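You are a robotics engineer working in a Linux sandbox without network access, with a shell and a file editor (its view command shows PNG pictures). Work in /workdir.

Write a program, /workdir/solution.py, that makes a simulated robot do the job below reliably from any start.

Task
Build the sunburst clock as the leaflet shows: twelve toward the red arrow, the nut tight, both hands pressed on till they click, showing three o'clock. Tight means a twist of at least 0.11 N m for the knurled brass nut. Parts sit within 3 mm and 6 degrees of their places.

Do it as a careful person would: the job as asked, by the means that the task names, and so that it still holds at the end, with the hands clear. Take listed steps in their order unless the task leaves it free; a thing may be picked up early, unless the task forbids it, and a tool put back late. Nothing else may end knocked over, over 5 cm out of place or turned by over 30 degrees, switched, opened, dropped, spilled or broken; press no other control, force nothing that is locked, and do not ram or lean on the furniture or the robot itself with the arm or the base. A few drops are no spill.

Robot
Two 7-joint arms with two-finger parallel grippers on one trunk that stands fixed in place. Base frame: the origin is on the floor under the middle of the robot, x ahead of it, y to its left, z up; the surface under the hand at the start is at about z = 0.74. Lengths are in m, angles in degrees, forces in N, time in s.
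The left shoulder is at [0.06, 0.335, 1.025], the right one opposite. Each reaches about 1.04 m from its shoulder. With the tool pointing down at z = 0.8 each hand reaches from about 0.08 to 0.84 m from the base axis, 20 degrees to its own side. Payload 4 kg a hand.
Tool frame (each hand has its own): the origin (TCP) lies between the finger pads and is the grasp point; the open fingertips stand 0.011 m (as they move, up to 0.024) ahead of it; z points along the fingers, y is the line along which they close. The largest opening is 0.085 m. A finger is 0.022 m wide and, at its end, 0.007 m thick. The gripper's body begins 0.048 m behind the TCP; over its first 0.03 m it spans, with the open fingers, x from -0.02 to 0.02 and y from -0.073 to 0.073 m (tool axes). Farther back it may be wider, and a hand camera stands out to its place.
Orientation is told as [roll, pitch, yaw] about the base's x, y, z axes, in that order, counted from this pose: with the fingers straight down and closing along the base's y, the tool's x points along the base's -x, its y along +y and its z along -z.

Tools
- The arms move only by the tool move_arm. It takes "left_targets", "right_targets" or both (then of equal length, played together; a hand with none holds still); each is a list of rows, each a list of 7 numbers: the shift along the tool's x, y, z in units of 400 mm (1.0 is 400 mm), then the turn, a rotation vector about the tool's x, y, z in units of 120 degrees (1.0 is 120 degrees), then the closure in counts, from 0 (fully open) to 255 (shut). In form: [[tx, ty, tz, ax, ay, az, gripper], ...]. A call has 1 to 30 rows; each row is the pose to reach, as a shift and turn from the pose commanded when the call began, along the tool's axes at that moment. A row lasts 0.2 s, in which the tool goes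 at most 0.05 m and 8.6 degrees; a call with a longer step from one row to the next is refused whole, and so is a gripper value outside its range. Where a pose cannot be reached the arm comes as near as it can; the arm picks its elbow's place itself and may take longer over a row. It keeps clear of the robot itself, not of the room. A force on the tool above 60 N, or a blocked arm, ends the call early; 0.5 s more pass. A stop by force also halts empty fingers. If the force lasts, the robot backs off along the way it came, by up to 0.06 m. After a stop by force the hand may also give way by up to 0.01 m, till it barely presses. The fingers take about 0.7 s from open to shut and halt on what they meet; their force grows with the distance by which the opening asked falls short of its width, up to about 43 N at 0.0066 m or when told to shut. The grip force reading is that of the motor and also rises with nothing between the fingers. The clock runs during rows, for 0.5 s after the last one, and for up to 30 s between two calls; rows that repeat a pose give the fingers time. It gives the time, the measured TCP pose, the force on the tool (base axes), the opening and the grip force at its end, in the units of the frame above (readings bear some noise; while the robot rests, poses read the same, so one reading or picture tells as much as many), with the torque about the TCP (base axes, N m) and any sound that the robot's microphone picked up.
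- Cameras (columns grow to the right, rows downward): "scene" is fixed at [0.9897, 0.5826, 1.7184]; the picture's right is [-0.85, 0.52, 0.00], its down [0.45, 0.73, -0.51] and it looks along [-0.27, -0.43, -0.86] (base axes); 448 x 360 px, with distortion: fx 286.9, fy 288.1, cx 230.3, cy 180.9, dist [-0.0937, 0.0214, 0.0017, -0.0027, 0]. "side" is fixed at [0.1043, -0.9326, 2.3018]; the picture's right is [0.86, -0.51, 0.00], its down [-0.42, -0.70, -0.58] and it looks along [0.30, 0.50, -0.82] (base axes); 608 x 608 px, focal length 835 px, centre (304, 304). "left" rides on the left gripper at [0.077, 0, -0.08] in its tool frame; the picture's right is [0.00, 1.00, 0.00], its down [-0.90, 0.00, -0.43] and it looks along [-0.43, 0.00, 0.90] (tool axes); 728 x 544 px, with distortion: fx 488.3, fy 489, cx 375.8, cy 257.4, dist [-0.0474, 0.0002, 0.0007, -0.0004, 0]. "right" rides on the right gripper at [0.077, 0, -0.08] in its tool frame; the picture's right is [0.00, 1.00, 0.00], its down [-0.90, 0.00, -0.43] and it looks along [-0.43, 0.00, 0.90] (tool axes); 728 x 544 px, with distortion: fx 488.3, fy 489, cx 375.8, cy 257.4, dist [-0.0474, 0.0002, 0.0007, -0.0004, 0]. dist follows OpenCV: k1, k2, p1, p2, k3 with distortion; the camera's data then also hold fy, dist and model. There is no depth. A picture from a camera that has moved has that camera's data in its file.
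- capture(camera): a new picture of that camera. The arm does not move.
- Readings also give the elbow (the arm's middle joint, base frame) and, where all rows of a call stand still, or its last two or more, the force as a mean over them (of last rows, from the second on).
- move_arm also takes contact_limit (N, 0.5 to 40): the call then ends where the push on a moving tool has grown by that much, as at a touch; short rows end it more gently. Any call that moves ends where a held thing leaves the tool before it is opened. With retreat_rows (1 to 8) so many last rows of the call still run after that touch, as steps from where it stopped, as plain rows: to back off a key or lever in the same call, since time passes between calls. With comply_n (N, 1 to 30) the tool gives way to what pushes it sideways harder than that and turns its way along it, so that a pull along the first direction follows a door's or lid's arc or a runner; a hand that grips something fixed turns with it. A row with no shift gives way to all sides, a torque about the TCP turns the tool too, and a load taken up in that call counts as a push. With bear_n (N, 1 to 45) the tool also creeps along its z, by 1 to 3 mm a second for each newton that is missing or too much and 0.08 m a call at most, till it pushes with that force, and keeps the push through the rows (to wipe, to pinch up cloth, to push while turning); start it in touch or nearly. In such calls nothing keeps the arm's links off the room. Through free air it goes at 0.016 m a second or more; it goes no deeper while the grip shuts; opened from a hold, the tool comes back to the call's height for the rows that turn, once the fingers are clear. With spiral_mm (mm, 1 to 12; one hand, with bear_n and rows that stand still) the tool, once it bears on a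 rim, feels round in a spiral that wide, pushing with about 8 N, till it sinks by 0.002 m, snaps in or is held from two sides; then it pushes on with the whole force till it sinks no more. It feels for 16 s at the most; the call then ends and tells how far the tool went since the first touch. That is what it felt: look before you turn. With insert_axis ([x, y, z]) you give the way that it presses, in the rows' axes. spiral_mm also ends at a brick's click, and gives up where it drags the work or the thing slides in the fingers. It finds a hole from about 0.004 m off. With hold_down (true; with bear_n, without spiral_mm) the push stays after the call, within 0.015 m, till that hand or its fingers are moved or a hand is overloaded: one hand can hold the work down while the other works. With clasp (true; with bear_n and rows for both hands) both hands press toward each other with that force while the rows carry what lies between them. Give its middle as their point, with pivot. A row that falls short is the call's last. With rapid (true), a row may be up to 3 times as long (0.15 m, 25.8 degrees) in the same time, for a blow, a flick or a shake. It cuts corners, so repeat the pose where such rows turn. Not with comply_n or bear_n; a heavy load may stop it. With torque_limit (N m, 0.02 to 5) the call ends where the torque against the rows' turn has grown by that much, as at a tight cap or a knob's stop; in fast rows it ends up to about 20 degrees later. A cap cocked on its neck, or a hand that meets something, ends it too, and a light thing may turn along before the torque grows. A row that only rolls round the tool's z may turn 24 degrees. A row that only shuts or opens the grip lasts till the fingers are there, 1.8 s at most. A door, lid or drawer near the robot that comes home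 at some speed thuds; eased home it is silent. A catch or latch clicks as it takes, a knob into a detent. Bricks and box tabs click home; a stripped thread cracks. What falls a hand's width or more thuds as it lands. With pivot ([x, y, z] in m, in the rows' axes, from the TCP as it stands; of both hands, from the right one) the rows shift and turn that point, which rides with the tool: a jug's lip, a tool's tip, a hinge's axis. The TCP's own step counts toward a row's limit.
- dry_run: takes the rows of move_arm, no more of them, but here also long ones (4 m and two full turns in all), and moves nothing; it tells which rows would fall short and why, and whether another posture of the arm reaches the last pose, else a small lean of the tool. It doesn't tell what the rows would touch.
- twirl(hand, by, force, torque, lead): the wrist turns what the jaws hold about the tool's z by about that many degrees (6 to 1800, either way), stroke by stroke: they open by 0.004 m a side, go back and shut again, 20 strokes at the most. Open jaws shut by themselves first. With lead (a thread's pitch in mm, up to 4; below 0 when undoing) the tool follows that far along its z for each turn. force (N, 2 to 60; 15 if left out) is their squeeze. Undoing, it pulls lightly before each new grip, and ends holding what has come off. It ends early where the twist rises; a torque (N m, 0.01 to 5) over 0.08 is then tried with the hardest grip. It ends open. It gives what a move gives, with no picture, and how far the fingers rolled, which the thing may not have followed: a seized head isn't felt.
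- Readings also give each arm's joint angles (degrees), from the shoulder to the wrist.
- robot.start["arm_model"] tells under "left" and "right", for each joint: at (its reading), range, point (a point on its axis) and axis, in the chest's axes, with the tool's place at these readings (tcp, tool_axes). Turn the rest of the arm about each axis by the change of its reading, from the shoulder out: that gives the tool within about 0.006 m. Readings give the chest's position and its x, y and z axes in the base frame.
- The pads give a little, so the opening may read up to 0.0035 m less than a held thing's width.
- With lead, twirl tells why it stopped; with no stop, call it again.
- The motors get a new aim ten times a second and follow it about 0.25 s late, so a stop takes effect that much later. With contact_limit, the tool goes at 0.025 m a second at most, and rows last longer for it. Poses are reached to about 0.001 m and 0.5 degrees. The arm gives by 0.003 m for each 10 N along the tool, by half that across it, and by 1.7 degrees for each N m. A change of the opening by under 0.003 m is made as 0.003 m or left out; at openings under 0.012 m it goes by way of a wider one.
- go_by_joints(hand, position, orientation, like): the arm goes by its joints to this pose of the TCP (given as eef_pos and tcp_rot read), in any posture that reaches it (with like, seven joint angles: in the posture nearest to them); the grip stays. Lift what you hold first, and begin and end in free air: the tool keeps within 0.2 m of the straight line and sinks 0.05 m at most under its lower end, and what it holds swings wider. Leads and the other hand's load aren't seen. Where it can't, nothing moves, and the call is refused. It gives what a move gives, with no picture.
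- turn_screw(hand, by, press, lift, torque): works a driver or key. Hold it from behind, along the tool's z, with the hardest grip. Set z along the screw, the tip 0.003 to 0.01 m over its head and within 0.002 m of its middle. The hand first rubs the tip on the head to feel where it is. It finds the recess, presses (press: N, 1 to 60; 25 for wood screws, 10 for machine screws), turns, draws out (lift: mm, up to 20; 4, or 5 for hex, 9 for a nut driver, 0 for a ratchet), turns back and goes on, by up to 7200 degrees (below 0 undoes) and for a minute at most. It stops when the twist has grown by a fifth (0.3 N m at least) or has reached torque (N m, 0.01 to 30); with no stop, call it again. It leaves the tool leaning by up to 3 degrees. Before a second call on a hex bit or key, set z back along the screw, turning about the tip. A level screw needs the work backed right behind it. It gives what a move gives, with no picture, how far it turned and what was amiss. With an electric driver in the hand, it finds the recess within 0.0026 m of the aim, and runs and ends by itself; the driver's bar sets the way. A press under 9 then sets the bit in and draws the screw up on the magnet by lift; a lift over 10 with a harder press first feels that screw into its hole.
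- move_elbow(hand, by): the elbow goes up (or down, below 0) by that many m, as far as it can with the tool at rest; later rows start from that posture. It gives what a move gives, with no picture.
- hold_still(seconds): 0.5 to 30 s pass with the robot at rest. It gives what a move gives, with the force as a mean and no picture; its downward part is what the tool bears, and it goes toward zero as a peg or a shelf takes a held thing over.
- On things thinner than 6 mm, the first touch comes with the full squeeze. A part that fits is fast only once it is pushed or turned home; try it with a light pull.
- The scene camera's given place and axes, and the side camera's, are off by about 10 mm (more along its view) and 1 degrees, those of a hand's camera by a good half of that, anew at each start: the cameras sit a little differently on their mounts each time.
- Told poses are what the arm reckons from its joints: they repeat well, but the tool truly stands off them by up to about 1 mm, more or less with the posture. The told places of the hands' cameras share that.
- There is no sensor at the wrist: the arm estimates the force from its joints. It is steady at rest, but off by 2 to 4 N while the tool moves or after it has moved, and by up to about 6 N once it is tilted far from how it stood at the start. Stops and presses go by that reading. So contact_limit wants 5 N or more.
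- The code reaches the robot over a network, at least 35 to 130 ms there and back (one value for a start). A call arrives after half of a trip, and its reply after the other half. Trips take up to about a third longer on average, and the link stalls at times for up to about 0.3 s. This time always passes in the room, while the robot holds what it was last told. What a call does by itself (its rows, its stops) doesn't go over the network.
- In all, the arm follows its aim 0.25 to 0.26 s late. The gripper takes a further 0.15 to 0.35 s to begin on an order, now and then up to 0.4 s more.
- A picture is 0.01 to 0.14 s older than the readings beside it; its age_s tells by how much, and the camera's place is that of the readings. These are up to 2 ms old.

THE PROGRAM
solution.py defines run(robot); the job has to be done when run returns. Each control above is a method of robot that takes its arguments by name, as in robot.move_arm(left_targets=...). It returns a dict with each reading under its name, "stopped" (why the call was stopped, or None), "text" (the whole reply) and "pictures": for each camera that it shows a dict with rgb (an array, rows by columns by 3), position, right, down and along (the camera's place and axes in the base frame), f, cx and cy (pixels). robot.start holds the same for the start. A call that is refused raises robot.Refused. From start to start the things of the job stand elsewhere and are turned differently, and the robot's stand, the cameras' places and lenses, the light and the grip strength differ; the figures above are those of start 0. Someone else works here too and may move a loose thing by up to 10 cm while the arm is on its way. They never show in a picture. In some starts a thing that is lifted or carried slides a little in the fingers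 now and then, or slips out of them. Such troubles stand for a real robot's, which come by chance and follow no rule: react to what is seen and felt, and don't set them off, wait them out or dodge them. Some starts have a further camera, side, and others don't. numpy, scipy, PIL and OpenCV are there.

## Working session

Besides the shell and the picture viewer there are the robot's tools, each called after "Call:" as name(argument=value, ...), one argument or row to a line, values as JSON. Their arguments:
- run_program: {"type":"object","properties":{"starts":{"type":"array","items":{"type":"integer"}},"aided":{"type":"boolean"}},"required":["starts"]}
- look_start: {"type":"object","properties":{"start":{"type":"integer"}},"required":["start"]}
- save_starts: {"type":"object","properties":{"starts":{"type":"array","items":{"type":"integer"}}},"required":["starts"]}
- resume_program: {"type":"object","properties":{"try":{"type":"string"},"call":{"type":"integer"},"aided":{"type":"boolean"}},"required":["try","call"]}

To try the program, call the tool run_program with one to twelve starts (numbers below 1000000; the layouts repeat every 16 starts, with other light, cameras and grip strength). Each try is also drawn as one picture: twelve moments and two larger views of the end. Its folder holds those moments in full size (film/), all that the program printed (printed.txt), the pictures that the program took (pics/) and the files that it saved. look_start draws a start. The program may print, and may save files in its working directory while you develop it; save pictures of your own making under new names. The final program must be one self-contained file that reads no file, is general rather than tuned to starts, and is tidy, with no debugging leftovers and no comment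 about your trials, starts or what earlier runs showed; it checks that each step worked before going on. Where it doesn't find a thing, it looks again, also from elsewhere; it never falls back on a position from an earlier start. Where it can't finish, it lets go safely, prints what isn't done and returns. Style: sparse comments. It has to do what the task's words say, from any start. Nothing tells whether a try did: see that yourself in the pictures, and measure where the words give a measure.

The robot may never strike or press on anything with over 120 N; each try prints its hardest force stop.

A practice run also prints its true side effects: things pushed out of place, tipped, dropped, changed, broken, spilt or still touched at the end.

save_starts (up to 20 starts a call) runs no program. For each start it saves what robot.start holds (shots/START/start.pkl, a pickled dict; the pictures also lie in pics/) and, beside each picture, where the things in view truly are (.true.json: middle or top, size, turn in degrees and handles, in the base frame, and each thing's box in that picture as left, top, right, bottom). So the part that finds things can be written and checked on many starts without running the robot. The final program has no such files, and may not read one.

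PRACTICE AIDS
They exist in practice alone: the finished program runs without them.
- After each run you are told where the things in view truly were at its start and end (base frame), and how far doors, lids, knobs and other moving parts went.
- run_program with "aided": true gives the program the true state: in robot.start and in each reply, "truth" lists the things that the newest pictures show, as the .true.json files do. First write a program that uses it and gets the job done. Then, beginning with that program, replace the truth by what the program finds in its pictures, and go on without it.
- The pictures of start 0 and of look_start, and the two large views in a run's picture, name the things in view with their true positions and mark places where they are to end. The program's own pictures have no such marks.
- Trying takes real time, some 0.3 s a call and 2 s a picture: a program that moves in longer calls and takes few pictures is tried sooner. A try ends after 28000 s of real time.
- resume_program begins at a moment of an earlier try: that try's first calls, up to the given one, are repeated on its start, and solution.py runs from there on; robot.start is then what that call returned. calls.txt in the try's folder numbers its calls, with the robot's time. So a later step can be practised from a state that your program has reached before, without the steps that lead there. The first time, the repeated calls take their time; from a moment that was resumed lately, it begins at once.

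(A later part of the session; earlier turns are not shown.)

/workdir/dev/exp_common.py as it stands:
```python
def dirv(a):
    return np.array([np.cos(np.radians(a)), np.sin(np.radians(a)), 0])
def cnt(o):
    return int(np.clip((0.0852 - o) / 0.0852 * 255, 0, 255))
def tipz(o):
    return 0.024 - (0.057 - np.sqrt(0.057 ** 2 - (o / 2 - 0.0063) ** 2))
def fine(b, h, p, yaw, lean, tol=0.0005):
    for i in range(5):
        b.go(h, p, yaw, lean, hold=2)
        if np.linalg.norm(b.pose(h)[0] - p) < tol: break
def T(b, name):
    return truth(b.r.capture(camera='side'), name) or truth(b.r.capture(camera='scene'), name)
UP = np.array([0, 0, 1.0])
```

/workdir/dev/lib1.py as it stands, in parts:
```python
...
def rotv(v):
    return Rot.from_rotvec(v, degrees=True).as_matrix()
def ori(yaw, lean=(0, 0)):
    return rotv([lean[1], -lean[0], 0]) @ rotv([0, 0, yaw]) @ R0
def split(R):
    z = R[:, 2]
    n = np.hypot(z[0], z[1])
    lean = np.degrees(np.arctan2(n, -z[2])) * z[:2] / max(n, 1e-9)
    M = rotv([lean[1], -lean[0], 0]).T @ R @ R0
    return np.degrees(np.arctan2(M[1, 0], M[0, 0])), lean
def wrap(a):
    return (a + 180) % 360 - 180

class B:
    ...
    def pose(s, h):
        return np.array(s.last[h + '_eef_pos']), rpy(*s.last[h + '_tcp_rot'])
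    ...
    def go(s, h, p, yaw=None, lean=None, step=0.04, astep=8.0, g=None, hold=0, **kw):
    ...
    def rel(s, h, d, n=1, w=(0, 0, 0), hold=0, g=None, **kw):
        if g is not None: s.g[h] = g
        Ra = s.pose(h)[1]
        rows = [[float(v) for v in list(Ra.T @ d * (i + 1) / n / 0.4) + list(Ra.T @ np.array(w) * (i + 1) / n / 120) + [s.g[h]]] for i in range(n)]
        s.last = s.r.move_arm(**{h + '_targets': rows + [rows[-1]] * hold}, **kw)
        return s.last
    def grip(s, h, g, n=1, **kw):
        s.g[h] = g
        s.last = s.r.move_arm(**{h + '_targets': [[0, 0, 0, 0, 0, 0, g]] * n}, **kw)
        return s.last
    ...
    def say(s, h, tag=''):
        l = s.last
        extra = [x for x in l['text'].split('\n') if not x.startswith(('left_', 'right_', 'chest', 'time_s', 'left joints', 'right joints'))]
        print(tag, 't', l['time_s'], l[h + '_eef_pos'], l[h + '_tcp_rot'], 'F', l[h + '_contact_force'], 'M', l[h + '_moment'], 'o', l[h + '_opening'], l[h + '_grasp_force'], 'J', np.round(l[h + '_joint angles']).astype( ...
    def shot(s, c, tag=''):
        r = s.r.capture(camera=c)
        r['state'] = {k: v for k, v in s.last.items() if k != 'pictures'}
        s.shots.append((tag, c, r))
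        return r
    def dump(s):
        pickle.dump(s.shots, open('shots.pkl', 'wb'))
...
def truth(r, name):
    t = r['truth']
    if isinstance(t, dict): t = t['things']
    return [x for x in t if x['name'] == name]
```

```bash
cd /workdir && sed -n '/^def run/,$p' solution.py; cat runs/011_start3/calls.txt | tail -30; tail -c 3000 runs/011_start3/printed.txt
```

```text
def run(robot):
    b = B(robot)
    S = lambda n: truth(robot.start, n)[0]
    hub = np.array(S('clock hub')['centre']); hub[1] -= 0.0004
    b.go('right', [0.45, -0.4, 1.0])
    h = 'left'
    t = S('clock dial'); P = np.array(t['centre']); P[2] = 0.74
    p, y, l = carry(b, h, P, 180, (5, 0), 0.035, 0.0055, -wrap(t['yaw'] + 90), hub, 0.042)
    b.go(h, p - UP * 0.003, y, l, step=0.005, contact_limit=6); b.say(h, 'dial down'); print(b.pose(h)[0] - p)
    b.grip(h, cnt(0.05)); b.rel(h, UP * 0.08, n=3)
    tr(b, 'clock dial')
    b.go(h, [0.5, 0.35, 1.0])
    h = 'right'
    t = S('plaited bezel'); P = np.array(t['centre']); P[2] = 0.74
    e = dirv(-150) * 0.063
    p, y, l = carry(b, h, P + e, -240, (0, 0), 0.012, 0.0045, 0, hub + e, 0.06)
    tr(b, 'plaited bezel')
    b.go(h, p - UP * 0.003, y, l, step=0.005, contact_limit=6); b.say(h, 'bezel down'); print(b.pose(h)[0] - p)
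    b.grip(h, cnt(0.022)); b.rel(h, UP * 0.08, n=3)
    tr(b, 'plaited bezel')
    b.go(h, [0.5, -0.35, 1.0])
    h = 'left'
    t = S('knurled brass nut'); P = np.array(t['centre']); P[2] = 0.74
    p, y, l = carry(b, h, P, 180, (0, 0), 0.024, 0.0015, 0, hub + UP * 0.013, 0.029)
    b.go(h, p, y, l, step=0.005, contact_limit=5); b.say(h, 'nut down'); print(b.pose(h)[0] - p)
    tr(b, 'knurled brass nut')
    for i in range(3):
        b.last = robot.twirl(hand=h, by=720, force=15, torque=0.16, lead=1.25); b.say(h, 'twirl'); print(b.pose(h)[0] - p)
        tr(b, 'knurled brass nut'); tr(b, 'clock dial'); tr(b, 'clock hub')
    b.dump()
34 50.5 s move_arm
35 50.5 s capture
36 53.9 s move_arm
37 55.6 s move_arm
38 57.2 s move_arm
39 58.3 s move_arm
40 59.5 s move_arm
41 60.6 s move_arm
42 61.8 s move_arm
43 63.2 s move_arm
44 63.2 s capture
45 64.4 s move_arm
46 66.8 s move_arm
47 68.0 s move_arm
48 69.1 s move_arm
49 69.2 s capture
50 71.2 s move_arm
51 71.3 s capture
52 119.9 s twirl
53 119.9 s capture
54 120.0 s capture
55 120.1 s capture
56 178.2 s twirl
57 178.3 s capture
58 178.3 s capture
59 178.4 s capture
60 237.9 s twirl
61 237.9 s capture
62 238.0 s capture
63 238.1 s capture
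, 11, 33, -10, 71, -7]  
above t 19.3 [0.693, -0.0001, 0.8491] [0.4, 5.0, 164.0] F [1.3, 0.4, -0.6] M [0.0, 0.21, 0.06] o 0.0348 37.1 J [31, 64, 11, 36, -9, 76, -8]  
dial down t 21.9 [0.6936, -0.0001, 0.8069] [0.1, 5.1, 164.0] F [-0.1, 0.9, 4.2] M [-0.12, 0.24, -0.06] o 0.0348 36.8 J [31, 66, 10, 40, -9, 70, -8]  
[ 0.0007 -0.0001 -0.    ]
    clock dial [0.696, 0.0, 0.785] -90.0 0 [0.778, 0.791]
grip t 38.7 [0.6519, -0.3124, 0.7686] [-0.4, -0.2, 120.1] F [0.4, 0.5, 0.7] M [-0.25, 0.18, 0.0] o 0.0133 36.7 J [9, 55, 15, 74, -16, 53, -51]  
above t 44.4 [0.6402, -0.0316, 0.8668] [-0.2, -0.1, 120.1] F [1.0, 0.2, 0.8] M [-0.19, 0.17, 0.06] o 0.0133 37.4 J [33, 56, 16, 50, -14, 75, -80]  
    plaited bezel [0.695, -0.001, 0.844] -178.0 0 [0.837, 0.851]
bezel down t 47.7 [0.6402, -0.0317, 0.8062] [-0.2, -0.1, 120.1] F [-2.1, -0.2, 5.6] M [-0.15, -0.15, -0.01] o 0.0133 36.6 J [33, 60, 16, 54, -15, 68, -79]  
[ 0.0003  0.0001 -0.0004]
    plaited bezel [0.694, -0.001, 0.784] -178.0 0 [0.778, 0.79]
grip t 63.2 [0.6687, 0.3055, 0.7659] [0.0, 0.0, -179.8] F [0.5, -0.7, 0.4] M [0.1, 0.07, -0.04] o 0.0237 36.7 J [8, 57, 13, 69, -13, 56, 6]  
above t 69.1 [0.6944, -0.0008, 0.8456] [0.1, 0.0, -179.9] F [0.7, -0.7, 0.3] M [0.05, 0.14, -0.01] o 0.0237 36.8 J [29, 72, 14, 18, -14, 91, -25]  
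nut down t 71.2 [0.6941, -0.0006, 0.8229] [0.0, 0.1, -179.9] F [0.8, -1.0, 0.8] M [0.3, 0.0, 0.06] o 0.0237 37.0 J [30, 72, 14, 22, -14, 87, -25] stopped in row 6 (left hand): the force on the tool changed by as much as was asked; the commanded pose now lies on the row's line, as far along as the tool got stopped in row 6 (left hand): the force on the tool changed by as much as was asked; the commanded pose now lies on the row's line, as far along as the tool got
[-0.0006  0.0003  0.006 ]
    knurled brass nut [0.695, 0.0, 0.801] -82.0 0 [0.797, 0.805]
twirl t 119.9 [0.6949, -0.0006, 0.8221] [-0.6, -0.2, 0.0] F [0.8, -0.5, -0.6] M [0.11, 0.13, 0.05] o 0.0352 0.0 J [25, 72, -13, 22, 12, 85, 150]  fingers rolled: 720.0 | strokes: 5
[0.0002 0.0003 0.0052]
    knurled brass nut [0.695, 0.0, 0.799] -81.0 0 [0.795, 0.803]
    clock dial [0.696, 0.0, 0.785] -92.0 0 [0.778, 0.791]
    clock hub [0.695, 0.0, 0.778] -92.0 0 [0.74, 0.816]
twirl t 178.2 [0.6947, -0.0002, 0.8208] [0.0, 0.3, 0.0] F [1.5, -1.7, -0.3] M [0.3, 0.29, -0.03] o 0.0352 0.1 J [25, 74, -14, 20, 14, 88, 150]  fingers rolled: 720.0 | strokes: 5
[0.     0.0007 0.0039]
    knurled brass nut [0.695, 0.0, 0.797] -79.0 0 [0.793, 0.801]
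    clock dial [0.695, 0.0, 0.785] -91.0 0 [0.778, 0.791]
    clock hub [0.695, 0.0, 0.778] -91.0 0 [0.74, 0.816]
twirl t 237.9 [0.6946, 0.0, 0.8183] [-0.3, 0.2, 0.0] F [0.2, -0.8, -0.5] M [0.2, -0.09, 0.03] o 0.0352 0.2 J [25, 73, -14, 21, 13, 86, 150]  fingers rolled: 720.0 | strokes: 5
[-0.0001  0.0009  0.0014]
    knurled brass nut [0.695, 0.0, 0.795] -77.0 0 [0.791, 0.799]
    clock dial [0.696, 0.0, 0.784] -91.0 0 [0.778, 0.791]
    clock hub [0.695, 0.0, 0.778] -91.0 0 [0.74, 0.816]
```

```bash
cd /workdir && cat dev/lib1.py dev/exp_common.py > solution.py && cat >> solution.py <<'EOF'
def tr(b, *names):
    r = b.r.capture(camera='side')
    for name in names:
        for t in truth(r, name):
            print('   ', name, t['centre'], t['yaw'], t.get('tilt'), t.get('z'))
    return r
def run(robot):
    b = B(robot)
    h = 'left'
    r = b.r.capture(camera='side')
    print(truth(r, 'knurled brass nut'))
    for i in range(3):
        b.last = robot.twirl(hand=h, by=360, force=15, torque=0.16, lead=1.0); b.say(h, 'twirl')
        tr(b, 'knurled brass nut', 'clock dial', 'clock hub')
    print(b.last['text'])
    print([k for k in b.last])
EOF
```

```text
(no output)
```

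Call:
resume_program(
  try="011_start3",
  call=60,
  aided=true,
)

```text
start 3: the program ran to its end; ended at 283 s after 7 calls; force stops 0; side effects: none; picture: runs/012_start3/film.png
truly, at the start (base frame, m): long gold ray middle [0.559, 0.358, 0.758], turned -92.0 degrees; long gold ray middle [0.557, 0.306, 0.758], turned -92.0 degrees; long gold ray middle [0.555, 0.254, 0.758], turned -92.0 degrees; long gold ray middle [0.554, 0.202, 0.758], turned -92.0 degrees; short brown ray middle [0.545, -0.177, 0.758], turned -83.0 degrees; short brown ray middle [0.551, -0.229, 0.758], turned -83.0 degrees; short brown ray middle [0.558, -0.28, 0.758], turned -83.0 degrees; short brown ray middle [0.565, -0.332, 0.758], turned -83.0 degrees; clock dial middle [0.785, 0.206, 0.747], turned -74.0 degrees; plaited bezel middle [0.707, -0.281, 0.746], turned -178.0 degrees; knurled brass nut middle [0.669, 0.306, 0.744], turned -82.0 degrees; short red hand middle [0.867, -0.346, 0.744], turned -64.0 degrees; long black hand middle [0.719, -0.155, 0.744], turned -36.0 degrees; ray rest middle [0.552, -0.255, 0.749], turned -83.0 degrees; ray rest middle [0.554, 0.28, 0.749], turned -92.0 degrees; clock hub middle [0.695, 0.0, 0.778], turned -90.0 degrees
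truly, at the end (base frame, m): long gold ray middle [0.559, 0.358, 0.758], turned -92.0 degrees; long gold ray middle [0.557, 0.306, 0.758], turned -92.0 degrees; long gold ray middle [0.555, 0.254, 0.758], turned -92.0 degrees; long gold ray middle [0.554, 0.202, 0.758], turned -92.0 degrees; short brown ray middle [0.545, -0.177, 0.758], turned -83.0 degrees; short brown ray middle [0.551, -0.229, 0.758], turned -83.0 degrees; short brown ray middle [0.558, -0.28, 0.758], turned -83.0 degrees; short brown ray middle [0.565, -0.332, 0.758], turned -83.0 degrees; clock dial middle [0.696, 0.0, 0.784], turned -90.0 degrees; plaited bezel middle [0.694, -0.001, 0.784], turned -177.0 degrees; knurled brass nut middle [0.695, -0.001, 0.795], turned -105.0 degrees; short red hand middle [0.867, -0.346, 0.744], turned -64.0 degrees; long black hand middle [0.719, -0.155, 0.744], turned -36.0 degrees; clock hub middle [0.695, -0.001, 0.778], turned -90.0 degrees; ray rest middle [0.552, -0.255, 0.749], turned -83.0 degrees; ray rest middle [0.554, 0.28, 0.749], turned -92.0 degrees
, 2, 22, -3, 86, -11] the twist at the wrist rose to the torque asked for fingers rolled: 12.0 | strokes: 2 | stopped: the twist at the wrist rose to the torque asked for
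    knurled brass nut [0.695, 0.0, 0.795] -92.0 0 None
    clock dial [0.696, 0.0, 0.784] -89.0 0 None
    clock hub [0.695, 0.0, 0.778] -88.0 0 None
twirl t 270.7 [0.6948, -0.0004, 0.8185] [0.6, 0.1, 155.4] F [1.1, -0.9, -0.5] M [0.25, 0.19, -0.09] o 0.0352 0.1 J [27, 73, 2, 22, -2, 86, -2] the twist at the wrist rose to the torque asked for fingers rolled: 2.0 | strokes: 2 | stopped: the twist at the wrist rose to the torque asked for
    knurled brass nut [0.695, 0.0, 0.795] -99.0 0 None
    clock dial [0.696, 0.0, 0.784] -89.0 0 None
    clock hub [0.695, 0.0, 0.778] -89.0 0 None
twirl t 283.0 [0.6948, -0.0007, 0.8188] [0.7, 0.1, 147.7] F [-0.1, -0.9, 0.3] M [0.25, 0.02, -0.06] o 0.0352 0.0 J [27, 73, 1, 21, -1, 86, 5] the twist at the wrist rose to the torque asked for fingers rolled: 2.0 | strokes: 2 | stopped: the twist at the wrist rose to the torque asked for
    knurled brass nut [0.695, -0.001, 0.795] -105.0 0 None
    clock dial [0.696, 0.0, 0.784] -90.0 0 None
    clock hub [0.695, -0.001, 0.778] -90.0 0 None
time_s: 283.0
left_eef_pos: [0.6948, -0.0007, 0.8188]
left_tcp_rot: [0.7, 0.1, 147.7]
left_contact_force: [-0.1, -0.9, 0.3]
left_mean force: [-0.06, -0.94, 0.33]
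left_moment: [0.25, 0.02, -0.06]
left_opening: 0.0352
left_grasp_force: 0.0
left_joint angles: [27.2, 72.7, 0.6, 21.2, -1.3, 86.0, 5.4]
left_elbow: [0.42, 0.1509, 1.1501]
right_eef_pos: [0.5, -0.348, 1.001]
right_tcp_rot: [0.0, -0.1, 120.1]
right_contact_force: [0.6, -0.6, 1.1]
right_mean force: [0.61, -0.6, 1.14]
right_moment: [-0.03, 0.2, -0.01]
right_opening: 0.0218
right_grasp_force: 0.1
right_joint angles: [11.9, 20.6, 20.3, 90.6, -7.5, 70.3, -50.1]
right_elbow: [0.208, -0.305, 1.4181]
chest position: [0.0, 0.0002, 1.0249]
chest axes: [[1.0, 0.0, 0.0], [0.0, 1.0, 0.0], [0.0, 0.0, 1.0]]
fingers rolled: 2.0
strokes: 2
stopped: the twist at the wrist rose to the torque asked for
['stopped', 'text', 'time_s', 'left_eef_pos', 'left_tcp_rot', 'left_contact_force', 'left_mean force', 'left_moment', 'left_opening', 'left_grasp_force', 'left_joint angles', 'left_elbow', 'right_eef_pos', 'right_tcp_rot', 'right_contact_force', 'right_mean force', 'right_moment', 'right_opening', 'right_grasp_force', 'right_joint angles', 'right_elbow', 'chest position', 'chest axes', 'fingers rolled', 'strokes', 'truth', 'pictures']
```

```bash
cd /workdir && head -c 1500 runs/012_start3/printed.txt; ls runs/012_start3 runs/012_start3/*/; cat runs/012_start3/calls.txt | tail
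```

```text
[{'name': 'knurled brass nut', 'centre': [0.695, 0.0, 0.795], 'size': [0.024, 0.024, 0.008], 'yaw': -77.0, 'tilt': 0, 'foot_top_z': [0.791, 0.799]}]
twirl t 258.9 [0.6949, -0.0004, 0.8184] [0.7, 0.0, 164.6] F [1.1, -1.7, -0.3] M [0.28, 0.22, -0.02] o 0.0352 0.1 J [28, 72, 2, 22, -3, 86, -11] the twist at the wrist rose to the torque asked for fingers rolled: 12.0 | strokes: 2 | stopped: the twist at the wrist rose to the torque asked for
    knurled brass nut [0.695, 0.0, 0.795] -92.0 0 None
    clock dial [0.696, 0.0, 0.784] -89.0 0 None
    clock hub [0.695, 0.0, 0.778] -88.0 0 None
twirl t 270.7 [0.6948, -0.0004, 0.8185] [0.6, 0.1, 155.4] F [1.1, -0.9, -0.5] M [0.25, 0.19, -0.09] o 0.0352 0.1 J [27, 73, 2, 22, -2, 86, -2] the twist at the wrist rose to the torque asked for fingers rolled: 2.0 | strokes: 2 | stopped: the twist at the wrist rose to the torque asked for
    knurled brass nut [0.695, 0.0, 0.795] -99.0 0 None
    clock dial [0.696, 0.0, 0.784] -89.0 0 None
    clock hub [0.695, 0.0, 0.778] -89.0 0 None
twirl t 283.0 [0.6948, -0.0007, 0.8188] [0.7, 0.1, 147.7] F [-0.1, -0.9, 0.3] M [0.25, 0.02, -0.06] o 0.0352 0.0 J [27, 73, 1, 21, -1, 86, 5] the twist at the wrist rose to the torque asked for fingers rolled: 2.0 | strokes: 2 | stopped: the twist at the wrist rose to the torque asked for
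    knurled brass nut [0.695, -0.001, 0.795] -105.0 0 None
    clock dial [0.696, 0.0, 0.784] -90.0 0 None
    clock hub [0.695, -0.001, 0.778] -90.0 0 None
time_s: 283.0
left_eruns/012_start3:
calls.txt
film
film.png
pics
printed.txt
solution.py

runs/012_start3/film/:
00_0s.png
01_13s.png
02_18s.png
03_32s.png
04_37s.png
05_49s.png
06_56s.png
07_67s.png
08_120s.png
09_238s.png
10_259s.png
11_283s.png

runs/012_start3/pics/:
076_side.json
076_side.png
079_side.json
079_side.png
081_side.json
081_side.png
084_side.json
084_side.png
58 178.3 s capture
59 178.4 s capture
60 237.9 s twirl
61 237.9 s capture
62 258.9 s twirl
63 259.0 s capture
64 270.7 s twirl
65 270.7 s capture
66 283.0 s twirl
67 283.1 s capture
```

```bash
cd /workdir && cat dev/lib1.py dev/exp_common.py > solution.py && cat >> solution.py <<'EOF'
def tr(b, *names):
    r = b.r.capture(camera='side')
    return [(t['yaw'], t['centre'][:2]) for name in names for t in truth(r, name)]
def run(robot):
    b = B(robot)
    h = 'left'
    b.go(h, b.pose(h)[0], 180)
    b.grip(h, 255, n=3)
    for i in range(24):
        b.rel(h, np.zeros(3), w=(0, 0, -4), hold=3)
        l = b.last
        print(l[h + '_tcp_rot'][2], l[h + '_moment'][2], l[h+'_contact_force'], tr(b, 'knurled brass nut', 'clock hub'), l.get('sound', ''), l.get('heard', ''))
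    print(l.keys())
EOF
```

```text
(no output)
```

Call:
resume_program(
  try="011_start3",
  call=60,
  aided=true,
)

```text
start 3: the program ran to its end; ended at 280 s after 51 calls; force stops 0; side effects: ck nut is still touched; picture: runs/013_start3/film.png
truly, at the start (base frame, m): long gold ray middle [0.559, 0.358, 0.758], turned -92.0 degrees; long gold ray middle [0.557, 0.306, 0.758], turned -92.0 degrees; long gold ray middle [0.555, 0.254, 0.758], turned -92.0 degrees; long gold ray middle [0.554, 0.202, 0.758], turned -92.0 degrees; short brown ray middle [0.545, -0.177, 0.758], turned -83.0 degrees; short brown ray middle [0.551, -0.229, 0.758], turned -83.0 degrees; short brown ray middle [0.558, -0.28, 0.758], turned -83.0 degrees; short brown ray middle [0.565, -0.332, 0.758], turned -83.0 degrees; clock dial middle [0.785, 0.206, 0.747], turned -74.0 degrees; plaited bezel middle [0.707, -0.281, 0.746], turned -178.0 degrees; knurled brass nut middle [0.669, 0.306, 0.744], turned -82.0 degrees; short red hand middle [0.867, -0.346, 0.744], turned -64.0 degrees; long black hand middle [0.719, -0.155, 0.744], turned -36.0 degrees; ray rest middle [0.552, -0.255, 0.749], turned -83.0 degrees; ray rest middle [0.554, 0.28, 0.749], turned -92.0 degrees; clock hub middle [0.695, 0.0, 0.778], turned -90.0 degrees
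truly, at the end (base frame, m): long gold ray middle [0.559, 0.358, 0.758], turned -92.0 degrees; long gold ray middle [0.557, 0.306, 0.758], turned -92.0 degrees; long gold ray middle [0.555, 0.254, 0.758], turned -92.0 degrees; long gold ray middle [0.554, 0.202, 0.758], turned -92.0 degrees; short brown ray middle [0.545, -0.177, 0.758], turned -83.0 degrees; short brown ray middle [0.551, -0.229, 0.758], turned -83.0 degrees; short brown ray middle [0.558, -0.28, 0.758], turned -83.0 degrees; short brown ray middle [0.565, -0.332, 0.758], turned -83.0 degrees; clock dial middle [0.696, 0.0, 0.784], turned -92.0 degrees; plaited bezel middle [0.694, 0.0, 0.784], turned -180.0 degrees; knurled brass nut middle [0.695, 0.0, 0.795], turned -111.0 degrees; short red hand middle [0.867, -0.346, 0.744], turned -64.0 degrees; long black hand middle [0.719, -0.155, 0.744], turned -36.0 degrees; clock hub middle [0.695, 0.0, 0.778], turned -92.0 degrees; ray rest middle [0.552, -0.255, 0.749], turned -83.0 degrees; ray rest middle [0.554, 0.28, 0.749], turned -92.0 degrees
176.1 -0.01 [0.3, -2.7, -0.3] [(-81.0, [0.695, 0.0]), (-91.0, [0.695, 0.0])]  
172.0 -0.05 [1.8, -1.2, -0.5] [(-85.0, [0.695, 0.0]), (-91.0, [0.695, 0.0])]  
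168.2 0.05 [3.4, -2.3, 0.5] [(-88.0, [0.695, 0.0]), (-92.0, [0.695, 0.0])]  
164.3 0.07 [3.2, -2.2, 0.8] [(-92.0, [0.695, 0.0]), (-92.0, [0.695, 0.0])]  
160.2 0.16 [1.4, -0.6, 0.1] [(-95.0, [0.695, 0.0]), (-92.0, [0.695, 0.0])]  
156.2 0.17 [2.2, -2.2, -0.4] [(-99.0, [0.695, 0.0]), (-92.0, [0.695, 0.0])]  
152.3 0.22 [1.5, -1.6, 0.3] [(-101.0, [0.695, 0.0]), (-92.0, [0.695, 0.0])]  
148.5 0.3 [0.0, -0.8, -0.4] [(-104.0, [0.695, 0.0]), (-92.0, [0.695, 0.0])]  
144.3 0.34 [1.1, -0.7, 0.5] [(-107.0, [0.695, 0.0]), (-92.0, [0.695, 0.0])]  
140.4 0.32 [0.0, -1.8, -0.1] [(-109.0, [0.695, 0.0]), (-92.0, [0.695, 0.0])]  
136.2 0.28 [-0.2, -0.7, 0.4] [(-109.0, [0.695, 0.0]), (-92.0, [0.695, 0.0])]  
132.3 0.19 [0.6, -1.0, 0.3] [(-109.0, [0.695, 0.0]), (-92.0, [0.695, 0.0])]  
128.2 0.15 [0.6, -0.7, 0.8] [(-110.0, [0.695, 0.0]), (-92.0, [0.695, 0.0])]  
124.1 0.08 [1.1, -0.8, -1.1] [(-110.0, [0.695, 0.0]), (-92.0, [0.695, 0.0])]  
120.0 -0.01 [0.8, -0.6, -0.2] [(-110.0, [0.695, 0.0]), (-92.0, [0.695, 0.0])]  
116.3 0.15 [-0.1, 0.0, 0.9] [(-110.0, [0.695, 0.0]), (-92.0, [0.695, 0.0])]  
112.2 0.3 [1.3, -1.5, -0.9] [(-110.0, [0.695, 0.0]), (-92.0, [0.695, 0.0])]  
108.4 0.28 [0.0, -2.3, 0.7] [(-110.0, [0.695, 0.0]), (-92.0, [0.695, 0.0])]  
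104.3 0.21 [0.0, -1.0, 0.2] [(-111.0, [0.695, 0.0]), (-92.0, [0.695, 0.0])]  
100.3 0.2 [0.3, -2.2, -0.1] [(-111.0, [0.695, 0.0]), (-92.0, [0.695, 0.0])]  
96.1 0.18 [-0.4, -2.0, 0.2] [(-111.0, [0.695, 0.0]), (-92.0, [0.695, 0.0])]  
92.1 0.11 [-1.1, 0.0, 0.3] [(-111.0, [0.695, 0.0]), (-92.0, [0.695, 0.0])]  
87.9 0.05 [0.0, -0.9, -0.2] [(-111.0, [0.695, 0.0]), (-92.0, [0.695, 0.0])]  
84.2 0.17 [0.2, -0.6, 0.0] [(-111.0, [0.695, 0.0]), (-92.0, [0.695, 0.0])]  
dict_keys(['stopped', 'text', 'time_s', 'left_eef_pos', 'left_tcp_rot', 'left_contact_force', 'left_mean force', 'left_moment', 'left_opening', 'left_grasp_force', 'left_joint angles', 'left_elbow', 'right_eef_pos', 'right_tcp_rot', 'right_contact_force', 'right_mean force', 'right_moment', 'right_opening', 'right_grasp_force', 'right_joint angles', 'right_elbow', "left joints allow a turn about the tool's z of", 'chest position', 'chest axes', 'truth', 'pictures'])
```

```bash
cd /workdir
cat dev/lib1.py dev/exp_common.py > solution.py && cat >> solution.py <<'EOF'
def tr(b, *names):
    r = b.r.capture(camera='side')
    print('   ', [(t['yaw'], t['centre'], t['tilt'], t['foot_top_z']) for name in names for t in truth(r, name)])
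def run(robot):
    b = B(robot)
    r = b.r.capture(camera='side')
    hub = np.array([0.695, -0.0004, 0.778])
    b.rel('left', UP * 0.08, n=3)
    b.go('left', [0.5, 0.35, 1.0])
    h = 'right'
    for name, off, back, tgt, yaw, lean, tz, seat in [('short red hand', 0, 0.0137, -90, -180, (17, 0), 0.0048, 0.023), ('long black hand', 90, 0.0217, 0, -126, (0, 0), 0.002, 0.031)]:
        t = truth(r, name)[0]
        d = t['yaw'] + off
        P = np.array(t['centre']) - dirv(d) * back; P[2] = 0.74
        R = ori(yaw, lean)
        p = P + UP * tz - R[:, 2] * tipz(0.0144)
        b.go(h, p + UP * 0.1, yaw, lean, g=cnt(0.03))
        fine(b, h, p + UP * 0.02, yaw, lean)
        b.shot(h)
        fine(b, h, p, yaw, lean)
        b.grip(h, 255, n=2); b.say(h, 'grip')
        pg, Rg = b.pose(h)
        b.rel(h, UP * 0.12, n=4, hold=2)
        b.shot(h)
        dl = wrap(tgt - d)
        Rz = rotv([0, 0, dl])
        l2 = (Rz @ [lean[0], lean[1], 0])[:2]
        p2 = hub + UP * seat + Rz @ (p - P)
        b.go(h, p2 + UP * 0.04, yaw + dl, l2)
        fine(b, h, p2 + UP * 0.018, yaw + dl, l2)
        b.shot(h)
        tr(b, name, 'clock hub')
        for k in range(12):
            b.rel(h, -UP * 0.002, n=1, hold=3)
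            l = b.last
            print(((b.pose(h)[0] - p2) * 1000).round(1), l[h + '_contact_force'], [x for x in l['text'].split('\n') if not x.startswith(('left', 'right', 'chest', 'time'))])
            if l[h + '_contact_force'][2] > 25: break
        tr(b, name, 'clock hub')
        b.shot(h)
        b.grip(h, cnt(0.028)); b.rel(h, UP * 0.08, n=3)
        tr(b, name, 'clock hub')
    b.dump()
EOF
```

```text
(no output)
```

Call:
resume_program(
  try="012_start3",
  call=64,
  aided=true,
)

```text
start 3: the program ran to its end; ended at 363 s after 75 calls; force stops 0; side effects: none; picture: runs/014_start3/film.png
truly, at the start (base frame, m): long gold ray middle [0.559, 0.358, 0.758], turned -92.0 degrees; long gold ray middle [0.557, 0.306, 0.758], turned -92.0 degrees; long gold ray middle [0.555, 0.254, 0.758], turned -92.0 degrees; long gold ray middle [0.554, 0.202, 0.758], turned -92.0 degrees; short brown ray middle [0.545, -0.177, 0.758], turned -83.0 degrees; short brown ray middle [0.551, -0.229, 0.758], turned -83.0 degrees; short brown ray middle [0.558, -0.28, 0.758], turned -83.0 degrees; short brown ray middle [0.565, -0.332, 0.758], turned -83.0 degrees; clock dial middle [0.785, 0.206, 0.747], turned -74.0 degrees; plaited bezel middle [0.707, -0.281, 0.746], turned -178.0 degrees; knurled brass nut middle [0.669, 0.306, 0.744], turned -82.0 degrees; short red hand middle [0.867, -0.346, 0.744], turned -64.0 degrees; long black hand middle [0.719, -0.155, 0.744], turned -36.0 degrees; ray rest middle [0.552, -0.255, 0.749], turned -83.0 degrees; ray rest middle [0.554, 0.28, 0.749], turned -92.0 degrees; clock hub middle [0.695, 0.0, 0.778], turned -90.0 degrees
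truly, at the end (base frame, m): long gold ray middle [0.559, 0.358, 0.758], turned -92.0 degrees; long gold ray middle [0.557, 0.306, 0.758], turned -92.0 degrees; long gold ray middle [0.555, 0.254, 0.758], turned -92.0 degrees; long gold ray middle [0.554, 0.202, 0.758], turned -92.0 degrees; short brown ray middle [0.545, -0.177, 0.758], turned -83.0 degrees; short brown ray middle [0.551, -0.229, 0.758], turned -83.0 degrees; short brown ray middle [0.558, -0.28, 0.758], turned -83.0 degrees; short brown ray middle [0.565, -0.332, 0.758], turned -83.0 degrees; clock dial middle [0.696, 0.0, 0.784], turned -89.0 degrees; plaited bezel middle [0.695, 0.0, 0.784], turned -177.0 degrees; knurled brass nut middle [0.695, 0.0, 0.795], turned -99.0 degrees; short red hand middle [0.695, -0.013, 0.806], turned -90.0 degrees; long black hand middle [0.717, 0.0, 0.814], turned -90.0 degrees; clock hub middle [0.695, 0.0, 0.778], turned -89.0 degrees; ray rest middle [0.554, 0.28, 0.749], turned -92.0 degrees; ray rest middle [0.552, -0.255, 0.749], turned -83.0 degrees
grip t 293.7 [0.8539, -0.3336, 0.7674] [0.0, 16.9, 179.7] F [0.3, 0.5, 2.0] M [-0.25, 0.23, -0.01] o 0.0148 36.6 J [1, 73, 5, 33, -6, 57, 2]  
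    [(-90.0, [0.695, -0.013, 0.823], 0, [0.819, 0.827]), (-89.0, [0.695, 0.0, 0.778], 0, [0.74, 0.816])]
[-0.1  0.  15.9] [0.5, 1.0, 1.9] []
[-0.1  0.1 14.1] [0.9, 0.3, 1.8] []
[ 0.  0. 12.] [0.3, -0.3, 0.6] []
[ 0.1  0.  10.1] [0.3, -0.7, 0.3] []
[0.2 0.1 8.3] [0.3, -0.5, 0.0] []
[ 0.1 -0.1  5.9] [0.1, -0.4, -0.3] []
[ 0.1 -0.2  4. ] [-0.6, 0.0, 0.0] []
[0.1 0.1 2. ] [-0.6, -0.3, 0.3] []
[ 0.1 -0.1  0.7] [-0.3, 0.1, 0.4] []
[ 0.2 -0.1  0.5] [-1.1, -0.5, 3.7] []
[ 0.2 -0.1  0.5] [-1.8, -0.7, 4.9] []
[0.2 0.  0.4] [-1.3, -1.1, 7.0] []
    [(-90.0, [0.695, -0.013, 0.806], 1, [0.801, 0.81]), (-89.0, [0.695, 0.0, 0.778], 0, [0.74, 0.816])]
    [(-90.0, [0.695, -0.013, 0.806], 0, [0.802, 0.81]), (-89.0, [0.695, 0.0, 0.778], 0, [0.74, 0.816])]
grip t 337.5 [0.7061, -0.1727, 0.766] [-0.2, 0.0, -126.1] F [1.8, 0.7, 1.7] M [-0.12, 0.41, 0.05] o 0.0144 36.8 J [12, 65, -5, 50, 5, 66, 38]  
    [(-90.0, [0.716, -0.001, 0.831], 0, [0.827, 0.835]), (-89.0, [0.695, 0.0, 0.778], 0, [0.74, 0.816])]
[-0.2 -0.3 15.5] [1.0, 1.2, 1.0] []
[-0.3 -0.3 13.8] [1.1, 1.2, 1.8] []
[-0.4 -0.4 11.7] [1.5, 1.2, 2.3] []
[-0.4 -0.6  9.4] [1.7, 1.5, 2.2] []
[-0.3 -0.5  7.5] [1.3, 1.5, 1.8] []
[ 0.  -0.3  5.6] [1.0, 1.0, 2.2] []
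[-0.1 -0.3  3.8] [1.5, 1.8, 1.8] []
[-0.2 -0.4  1.7] [0.6, 1.2, 1.6] []
[-0.1 -0.4  1.4] [0.4, 0.9, 4.3] []
[ 0.2 -0.2  1.3] [-0.1, 0.5, 7.0] []
[ 0.1 -0.1  1.3] [-0.3, -0.3, 9.3] []
[0.2 0.  1.2] [-1.3, -0.9, 11.7] []
    [(-90.0, [0.717, 0.0, 0.814], 0, [0.81, 0.818]), (-89.0, [0.695, 0.0, 0.778], 0, [0.74, 0.816])]
    [(-90.0, [0.717, 0.0, 0.814], 1, [0.81, 0.818]), (-89.0, [0.695, 0.0, 0.778], 0, [0.74, 0.816])]
```

```bash
cd /workdir && sed -i 's/for k in range(12):/b.rel(h, -UP * 0.016, n=4)\n        for k in range(22):/; s/\[2\] > 25: break/[2] > 38: break/' solution.py && sed -i "s/print(((b.pose(h)\[0\] - p2) \* 1000).round(1), l\[h + '_contact_force'\],/print(((b.pose(h)[0] - p2) * 1000).round(1)[2], l[h + '_contact_force'][2],/" solution.py
```

```text
(no output)
```

Call:
resume_program(
  try="012_start3",
  call=64,
  aided=true,
)

```text
start 3: the program ran to its end; ended at 374 s after 82 calls; force stops 0; side effects: none; picture: runs/015_start3/film.png
truly, at the start (base frame, m): long gold ray middle [0.559, 0.358, 0.758], turned -92.0 degrees; long gold ray middle [0.557, 0.306, 0.758], turned -92.0 degrees; long gold ray middle [0.555, 0.254, 0.758], turned -92.0 degrees; long gold ray middle [0.554, 0.202, 0.758], turned -92.0 degrees; short brown ray middle [0.545, -0.177, 0.758], turned -83.0 degrees; short brown ray middle [0.551, -0.229, 0.758], turned -83.0 degrees; short brown ray middle [0.558, -0.28, 0.758], turned -83.0 degrees; short brown ray middle [0.565, -0.332, 0.758], turned -83.0 degrees; clock dial middle [0.785, 0.206, 0.747], turned -74.0 degrees; plaited bezel middle [0.707, -0.281, 0.746], turned -178.0 degrees; knurled brass nut middle [0.669, 0.306, 0.744], turned -82.0 degrees; short red hand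 middle [0.867, -0.346, 0.744], turned -64.0 degrees; long black hand middle [0.719, -0.155, 0.744], turned -36.0 degrees; ray rest middle [0.552, -0.255, 0.749], turned -83.0 degrees; ray rest middle [0.554, 0.28, 0.749], turned -92.0 degrees; clock hub middle [0.695, 0.0, 0.778], turned -90.0 degrees
truly, at the end (base frame, m): long gold ray middle [0.559, 0.358, 0.758], turned -92.0 degrees; long gold ray middle [0.557, 0.306, 0.758], turned -92.0 degrees; long gold ray middle [0.555, 0.254, 0.758], turned -92.0 degrees; long gold ray middle [0.554, 0.202, 0.758], turned -92.0 degrees; short brown ray middle [0.545, -0.177, 0.758], turned -83.0 degrees; short brown ray middle [0.551, -0.229, 0.758], turned -83.0 degrees; short brown ray middle [0.558, -0.28, 0.758], turned -83.0 degrees; short brown ray middle [0.565, -0.332, 0.758], turned -83.0 degrees; clock dial middle [0.696, 0.001, 0.784], turned -90.0 degrees; plaited bezel middle [0.695, 0.0, 0.784], turned -178.0 degrees; knurled brass nut middle [0.696, 0.0, 0.795], turned -100.0 degrees; short red hand middle [0.695, -0.013, 0.805], turned -92.0 degrees; long black hand middle [0.717, 0.0, 0.813], turned -90.0 degrees; clock hub middle [0.696, 0.0, 0.778], turned -90.0 degrees; ray rest middle [0.554, 0.28, 0.749], turned -92.0 degrees; ray rest middle [0.552, -0.255, 0.749], turned -83.0 degrees
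grip t 285.0 [0.8542, -0.334, 0.7682] [-0.1, 16.8, -179.6] F [0.3, 1.0, 1.9] M [-0.35, 0.2, 0.03] o 0.0148 36.8 J [1, 73, 5, 33, -6, 58, 3]  
    [(-91.0, [0.695, -0.013, 0.823], 1, [0.819, 0.827]), (-89.0, [0.695, 0.0, 0.778], 0, [0.74, 0.816])]
1.0 4.2 []
0.7 6.5 []
0.7 8.9 []
0.6 11.5 []
0.6 12.8 []
0.4 15.1 []
-0.4 16.1 ['heard: snap']
-0.4 18.7 []
-0.5 20.7 []
-0.5 23.1 []
-0.6 25.5 []
-0.6 27.6 []
-0.8 29.9 []
-1.7 31.5 []
-3.7 31.4 []
-3.7 33.5 []
-3.8 35.8 []
-3.9 38.5 []
    [(-92.0, [0.695, -0.013, 0.804], 0, [0.8, 0.809]), (-90.0, [0.696, 0.001, 0.778], 0, [0.74, 0.816])]
    [(-92.0, [0.695, -0.013, 0.805], 0, [0.801, 0.809]), (-90.0, [0.696, 0.0, 0.778], 0, [0.74, 0.816])]
grip t 336.7 [0.7061, -0.1722, 0.7659] [-0.2, 0.0, -126.2] F [1.6, 1.6, 1.1] M [-0.36, 0.38, 0.14] o 0.0144 36.8 J [12, 65, -6, 50, 5, 66, 38]  
    [(-90.0, [0.715, 0.0, 0.831], 0, [0.827, 0.835]), (-90.0, [0.696, 0.0, 0.778], 0, [0.74, 0.816])]
1.2 5.0 []
1.1 7.5 []
1.1 9.7 []
1.0 12.2 []
1.0 14.5 []
1.1 16.8 []
1.0 19.2 []
0.0 20.4 ['heard: snap']
0.0 22.2 []
0.0 24.0 []
-0.1 26.3 []
0.0 28.6 []
-0.2 31.0 []
-1.9 31.9 []
-2.9 32.2 []
-3.0 34.6 []
-3.1 37.0 []
-3.2 39.4 []
    [(-90.0, [0.717, 0.001, 0.813], 0, [0.809, 0.817]), (-90.0, [0.696, 0.001, 0.778], 0, [0.74, 0.816])]
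    [(-90.0, [0.717, 0.0, 0.813], 0, [0.809, 0.817]), (-90.0, [0.696, 0.0, 0.778], 0, [0.74, 0.816])]
```

```bash
cd /workdir
cat dev/mont.py; ls shots/0 shots/0/pics 2>/dev/null; python3 - <<'EOF'
import pickle, numpy as np
s=pickle.load(open('shots/0/start.pkl','rb'))
m=s['arm_model']['left']
for k in m: print(k, np.round(m[k],3).tolist())
for i in range(16):
    s=pickle.load(open(f'shots/{i}/start.pkl','rb'))
    print(i, s['chest position'], s['chest axes'][0], list(s['pictures']), s['left_eef_pos'], s['right_eef_pos'])
EOF
```

```text
import sys,cv2,numpy as np
# usage: mont.py out cols scale files...
out,cols,sc=sys.argv[1],int(sys.argv[2]),float(sys.argv[3])
ims=[]
for f in sys.argv[4:]:
    im=cv2.imread(f)
    im=cv2.resize(im,(int(728*sc),int(544*sc)),interpolation=cv2.INTER_AREA if sc<1 else cv2.INTER_CUBIC)
    cv2.putText(im,f.split('/')[-1][:-4],(4,16),0,0.55,(0,255,255),2)
    ims.append(im)
while len(ims)%cols: ims.append(ims[0]*0)
cv2.imwrite(out,np.vstack([np.hstack(ims[i:i+cols]) for i in range(0,len(ims),cols)]))
shots/0:
pics
start.pkl

shots/0/pics:
000_left.json
000_left.png
000_left.true.json
000_right.json
000_right.png
000_right.true.json
000_scene.json
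000_scene.png
000_scene.true.json
000_side.json
000_side.png
000_side.true.json
at [0.06, 32.33, -36.21, 78.06, 19.03, 75.66, 143.34]
range [[-175.0, 175.0], [-126.0, 126.0], [-175.0, 175.0], [2.0, 145.0], [-175.0, 175.0], [-117.0, 117.0], [-175.0, 175.0]]
point [[0.06, 0.33, -0.128], [0.06, 0.335, 0.0], [0.172, 0.342, 0.178], [0.282, 0.336, 0.358], [0.441, 0.211, 0.308], [0.523, 0.149, 0.282], [0.523, 0.149, 0.114]]
axis [[0.0, 0.0, -1.0], [0.001, 1.0, 0.0], [0.535, -0.001, 0.845], [0.5, 0.806, -0.316], [0.777, -0.579, -0.247], [0.597, 0.802, 0.0], [0.0, -0.0, -1.0]]Traceback (most recent call last):
  File "<stdin>", line 4, in <module>
    return _wrapfunc(a, 'round', decimals=decimals, out=out)
    return _wrapit(obj, method, *args, **kwds)
    result = getattr(arr, method)(*args, **kwds)
numpy._core._exceptions._UFuncOutputCastingError: Cannot cast ufunc 'multiply' output from dtype('float64') to dtype('bool') with casting rule 'same_kind'
```

```bash
cd /workdir && python3 - <<'EOF'
import pickle, numpy as np
s=pickle.load(open('shots/0/start.pkl','rb'))
m=s['arm_model']['left']
for k in list(m)[4:]: print(k, m[k])
for i in range(16):
    s=pickle.load(open(f'shots/{i}/start.pkl','rb'))
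    print(i, s['chest position'], s['chest axes'][0], len(s['pictures']), s['left_eef_pos'], s['right_eef_pos'])
EOF
python3 dev/mont.py v/m1.png 4 0.6 $(for i in 0 1 2 3 4 5 6 7 8 9 10 11 12 13 14 15; do echo shots/$i/pics/000_scene.png; done); ls runs/004_start0/pics/*.png
```

```text
slides [False, False, False, False, False, False, False]
tcp [0.5228, 0.149, -0.0277]
tool_axes [[-1.0, 0.0002, -0.0001], [0.0002, 1.0, -0.0001], [0.0001, -0.0001, -1.0]]
0 [0.0, 0.0001, 1.0247] [1.0, -0.0004, 0.0] 4 [0.5227, 0.1488, 0.9971] [0.4888, -0.2377, 1.0121]
1 [0.0001, 0.0, 1.0246] [1.0, -0.0004, 0.0] 4 [0.4279, 0.168, 1.0666] [0.4169, -0.1937, 1.0997]
2 [0.0001, -0.0002, 1.0249] [1.0, -0.0004, 0.0] 4 [0.4831, 0.2485, 1.0683] [0.4148, -0.1978, 1.0912]
3 [0.0, 0.0002, 1.0249] [1.0, -0.0004, 0.0] 4 [0.4376, 0.1408, 1.0916] [0.4196, -0.1888, 1.1032]
4 [-0.0001, 0.0002, 1.0249] [1.0, -0.0004, 0.0] 4 [0.4627, 0.2851, 1.084] [0.5155, -0.1717, 0.9993]
5 [-0.0001, -0.0001, 1.0249] [1.0, -0.0004, 0.0] 4 [0.4376, 0.1428, 1.047] [0.5097, -0.1876, 1.0371]
6 [-0.0, -0.0, 1.0248] [1.0, -0.0004, 0.0] 4 [0.4461, 0.1114, 1.0913] [0.4677, -0.2771, 1.0933]
7 [0.0001, 0.0001, 1.0248] [1.0, -0.0004, 0.0] 4 [0.4267, 0.1725, 1.0986] [0.4716, -0.2711, 1.0911]
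8 [-0.0001, 0.0, 1.0248] [1.0, -0.0004, 0.0] 4 [0.5195, 0.1572, 1.0292] [0.4783, -0.2583, 1.0451]
9 [0.0, -0.0001, 1.0249] [1.0, -0.0004, 0.0] 4 [0.4909, 0.2336, 1.0498] [0.4852, -0.2452, 1.0028]
10 [-0.0001, 0.0001, 1.0247] [1.0, -0.0004, 0.0] 4 [0.4262, 0.1725, 1.0698] [0.4825, -0.2502, 1.0778]
11 [-0.0001, -0.0001, 1.0248] [1.0, -0.0004, 0.0] 4 [0.4459, 0.3108, 1.0611] [0.4503, -0.093, 1.0905]
12 [0.0001, -0.0, 1.0249] [1.0, 0.0, 0.0] 4 [0.5025, 0.2062, 1.0207] [0.4261, -0.173, 1.0935]
13 [-0.0001, 0.0001, 1.0247] [1.0, -0.0004, 0.0] 4 [0.4385, 0.1383, 1.0888] [0.4753, -0.2631, 1.0215]
14 [-0.0, -0.0, 1.0246] [1.0, -0.0004, 0.0] 4 [0.433, 0.1549, 1.1037] [0.476, -0.3469, 1.0333]
15 [-0.0001, -0.0002, 1.0248] [1.0, 0.0, 0.0] 4 [0.5016, 0.2096, 1.0565] [0.4208, -0.187, 1.0783]
runs/004_start0/pics/000_left.png
runs/004_start0/pics/000_right.png
runs/004_start0/pics/000_scene.png
runs/004_start0/pics/000_side.png
runs/004_start0/pics/004_left.png
runs/004_start0/pics/007_left.png
runs/004_start0/pics/009_left.png
runs/004_start0/pics/013_left.png
runs/004_start0/pics/015_left.png
runs/004_start0/pics/017_left.png
runs/004_start0/pics/019_left.png
runs/004_start0/pics/023_left.png
runs/004_start0/pics/025_left.png
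runs/004_start0/pics/029_left.png
runs/004_start0/pics/033_left.png
runs/004_start0/pics/035_left.png
runs/004_start0/pics/040_right.png
runs/004_start0/pics/043_right.png
runs/004_start0/pics/048_right.png
runs/004_start0/pics/050_right.png
runs/004_start0/pics/055_right.png
runs/004_start0/pics/057_right.png
runs/004_start0/pics/062_right.png
runs/004_start0/pics/064_right.png
runs/004_start0/pics/069_right.png
runs/004_start0/pics/071_right.png
runs/004_start0/pics/074_right.png
runs/004_start0/pics/076_right.png
```

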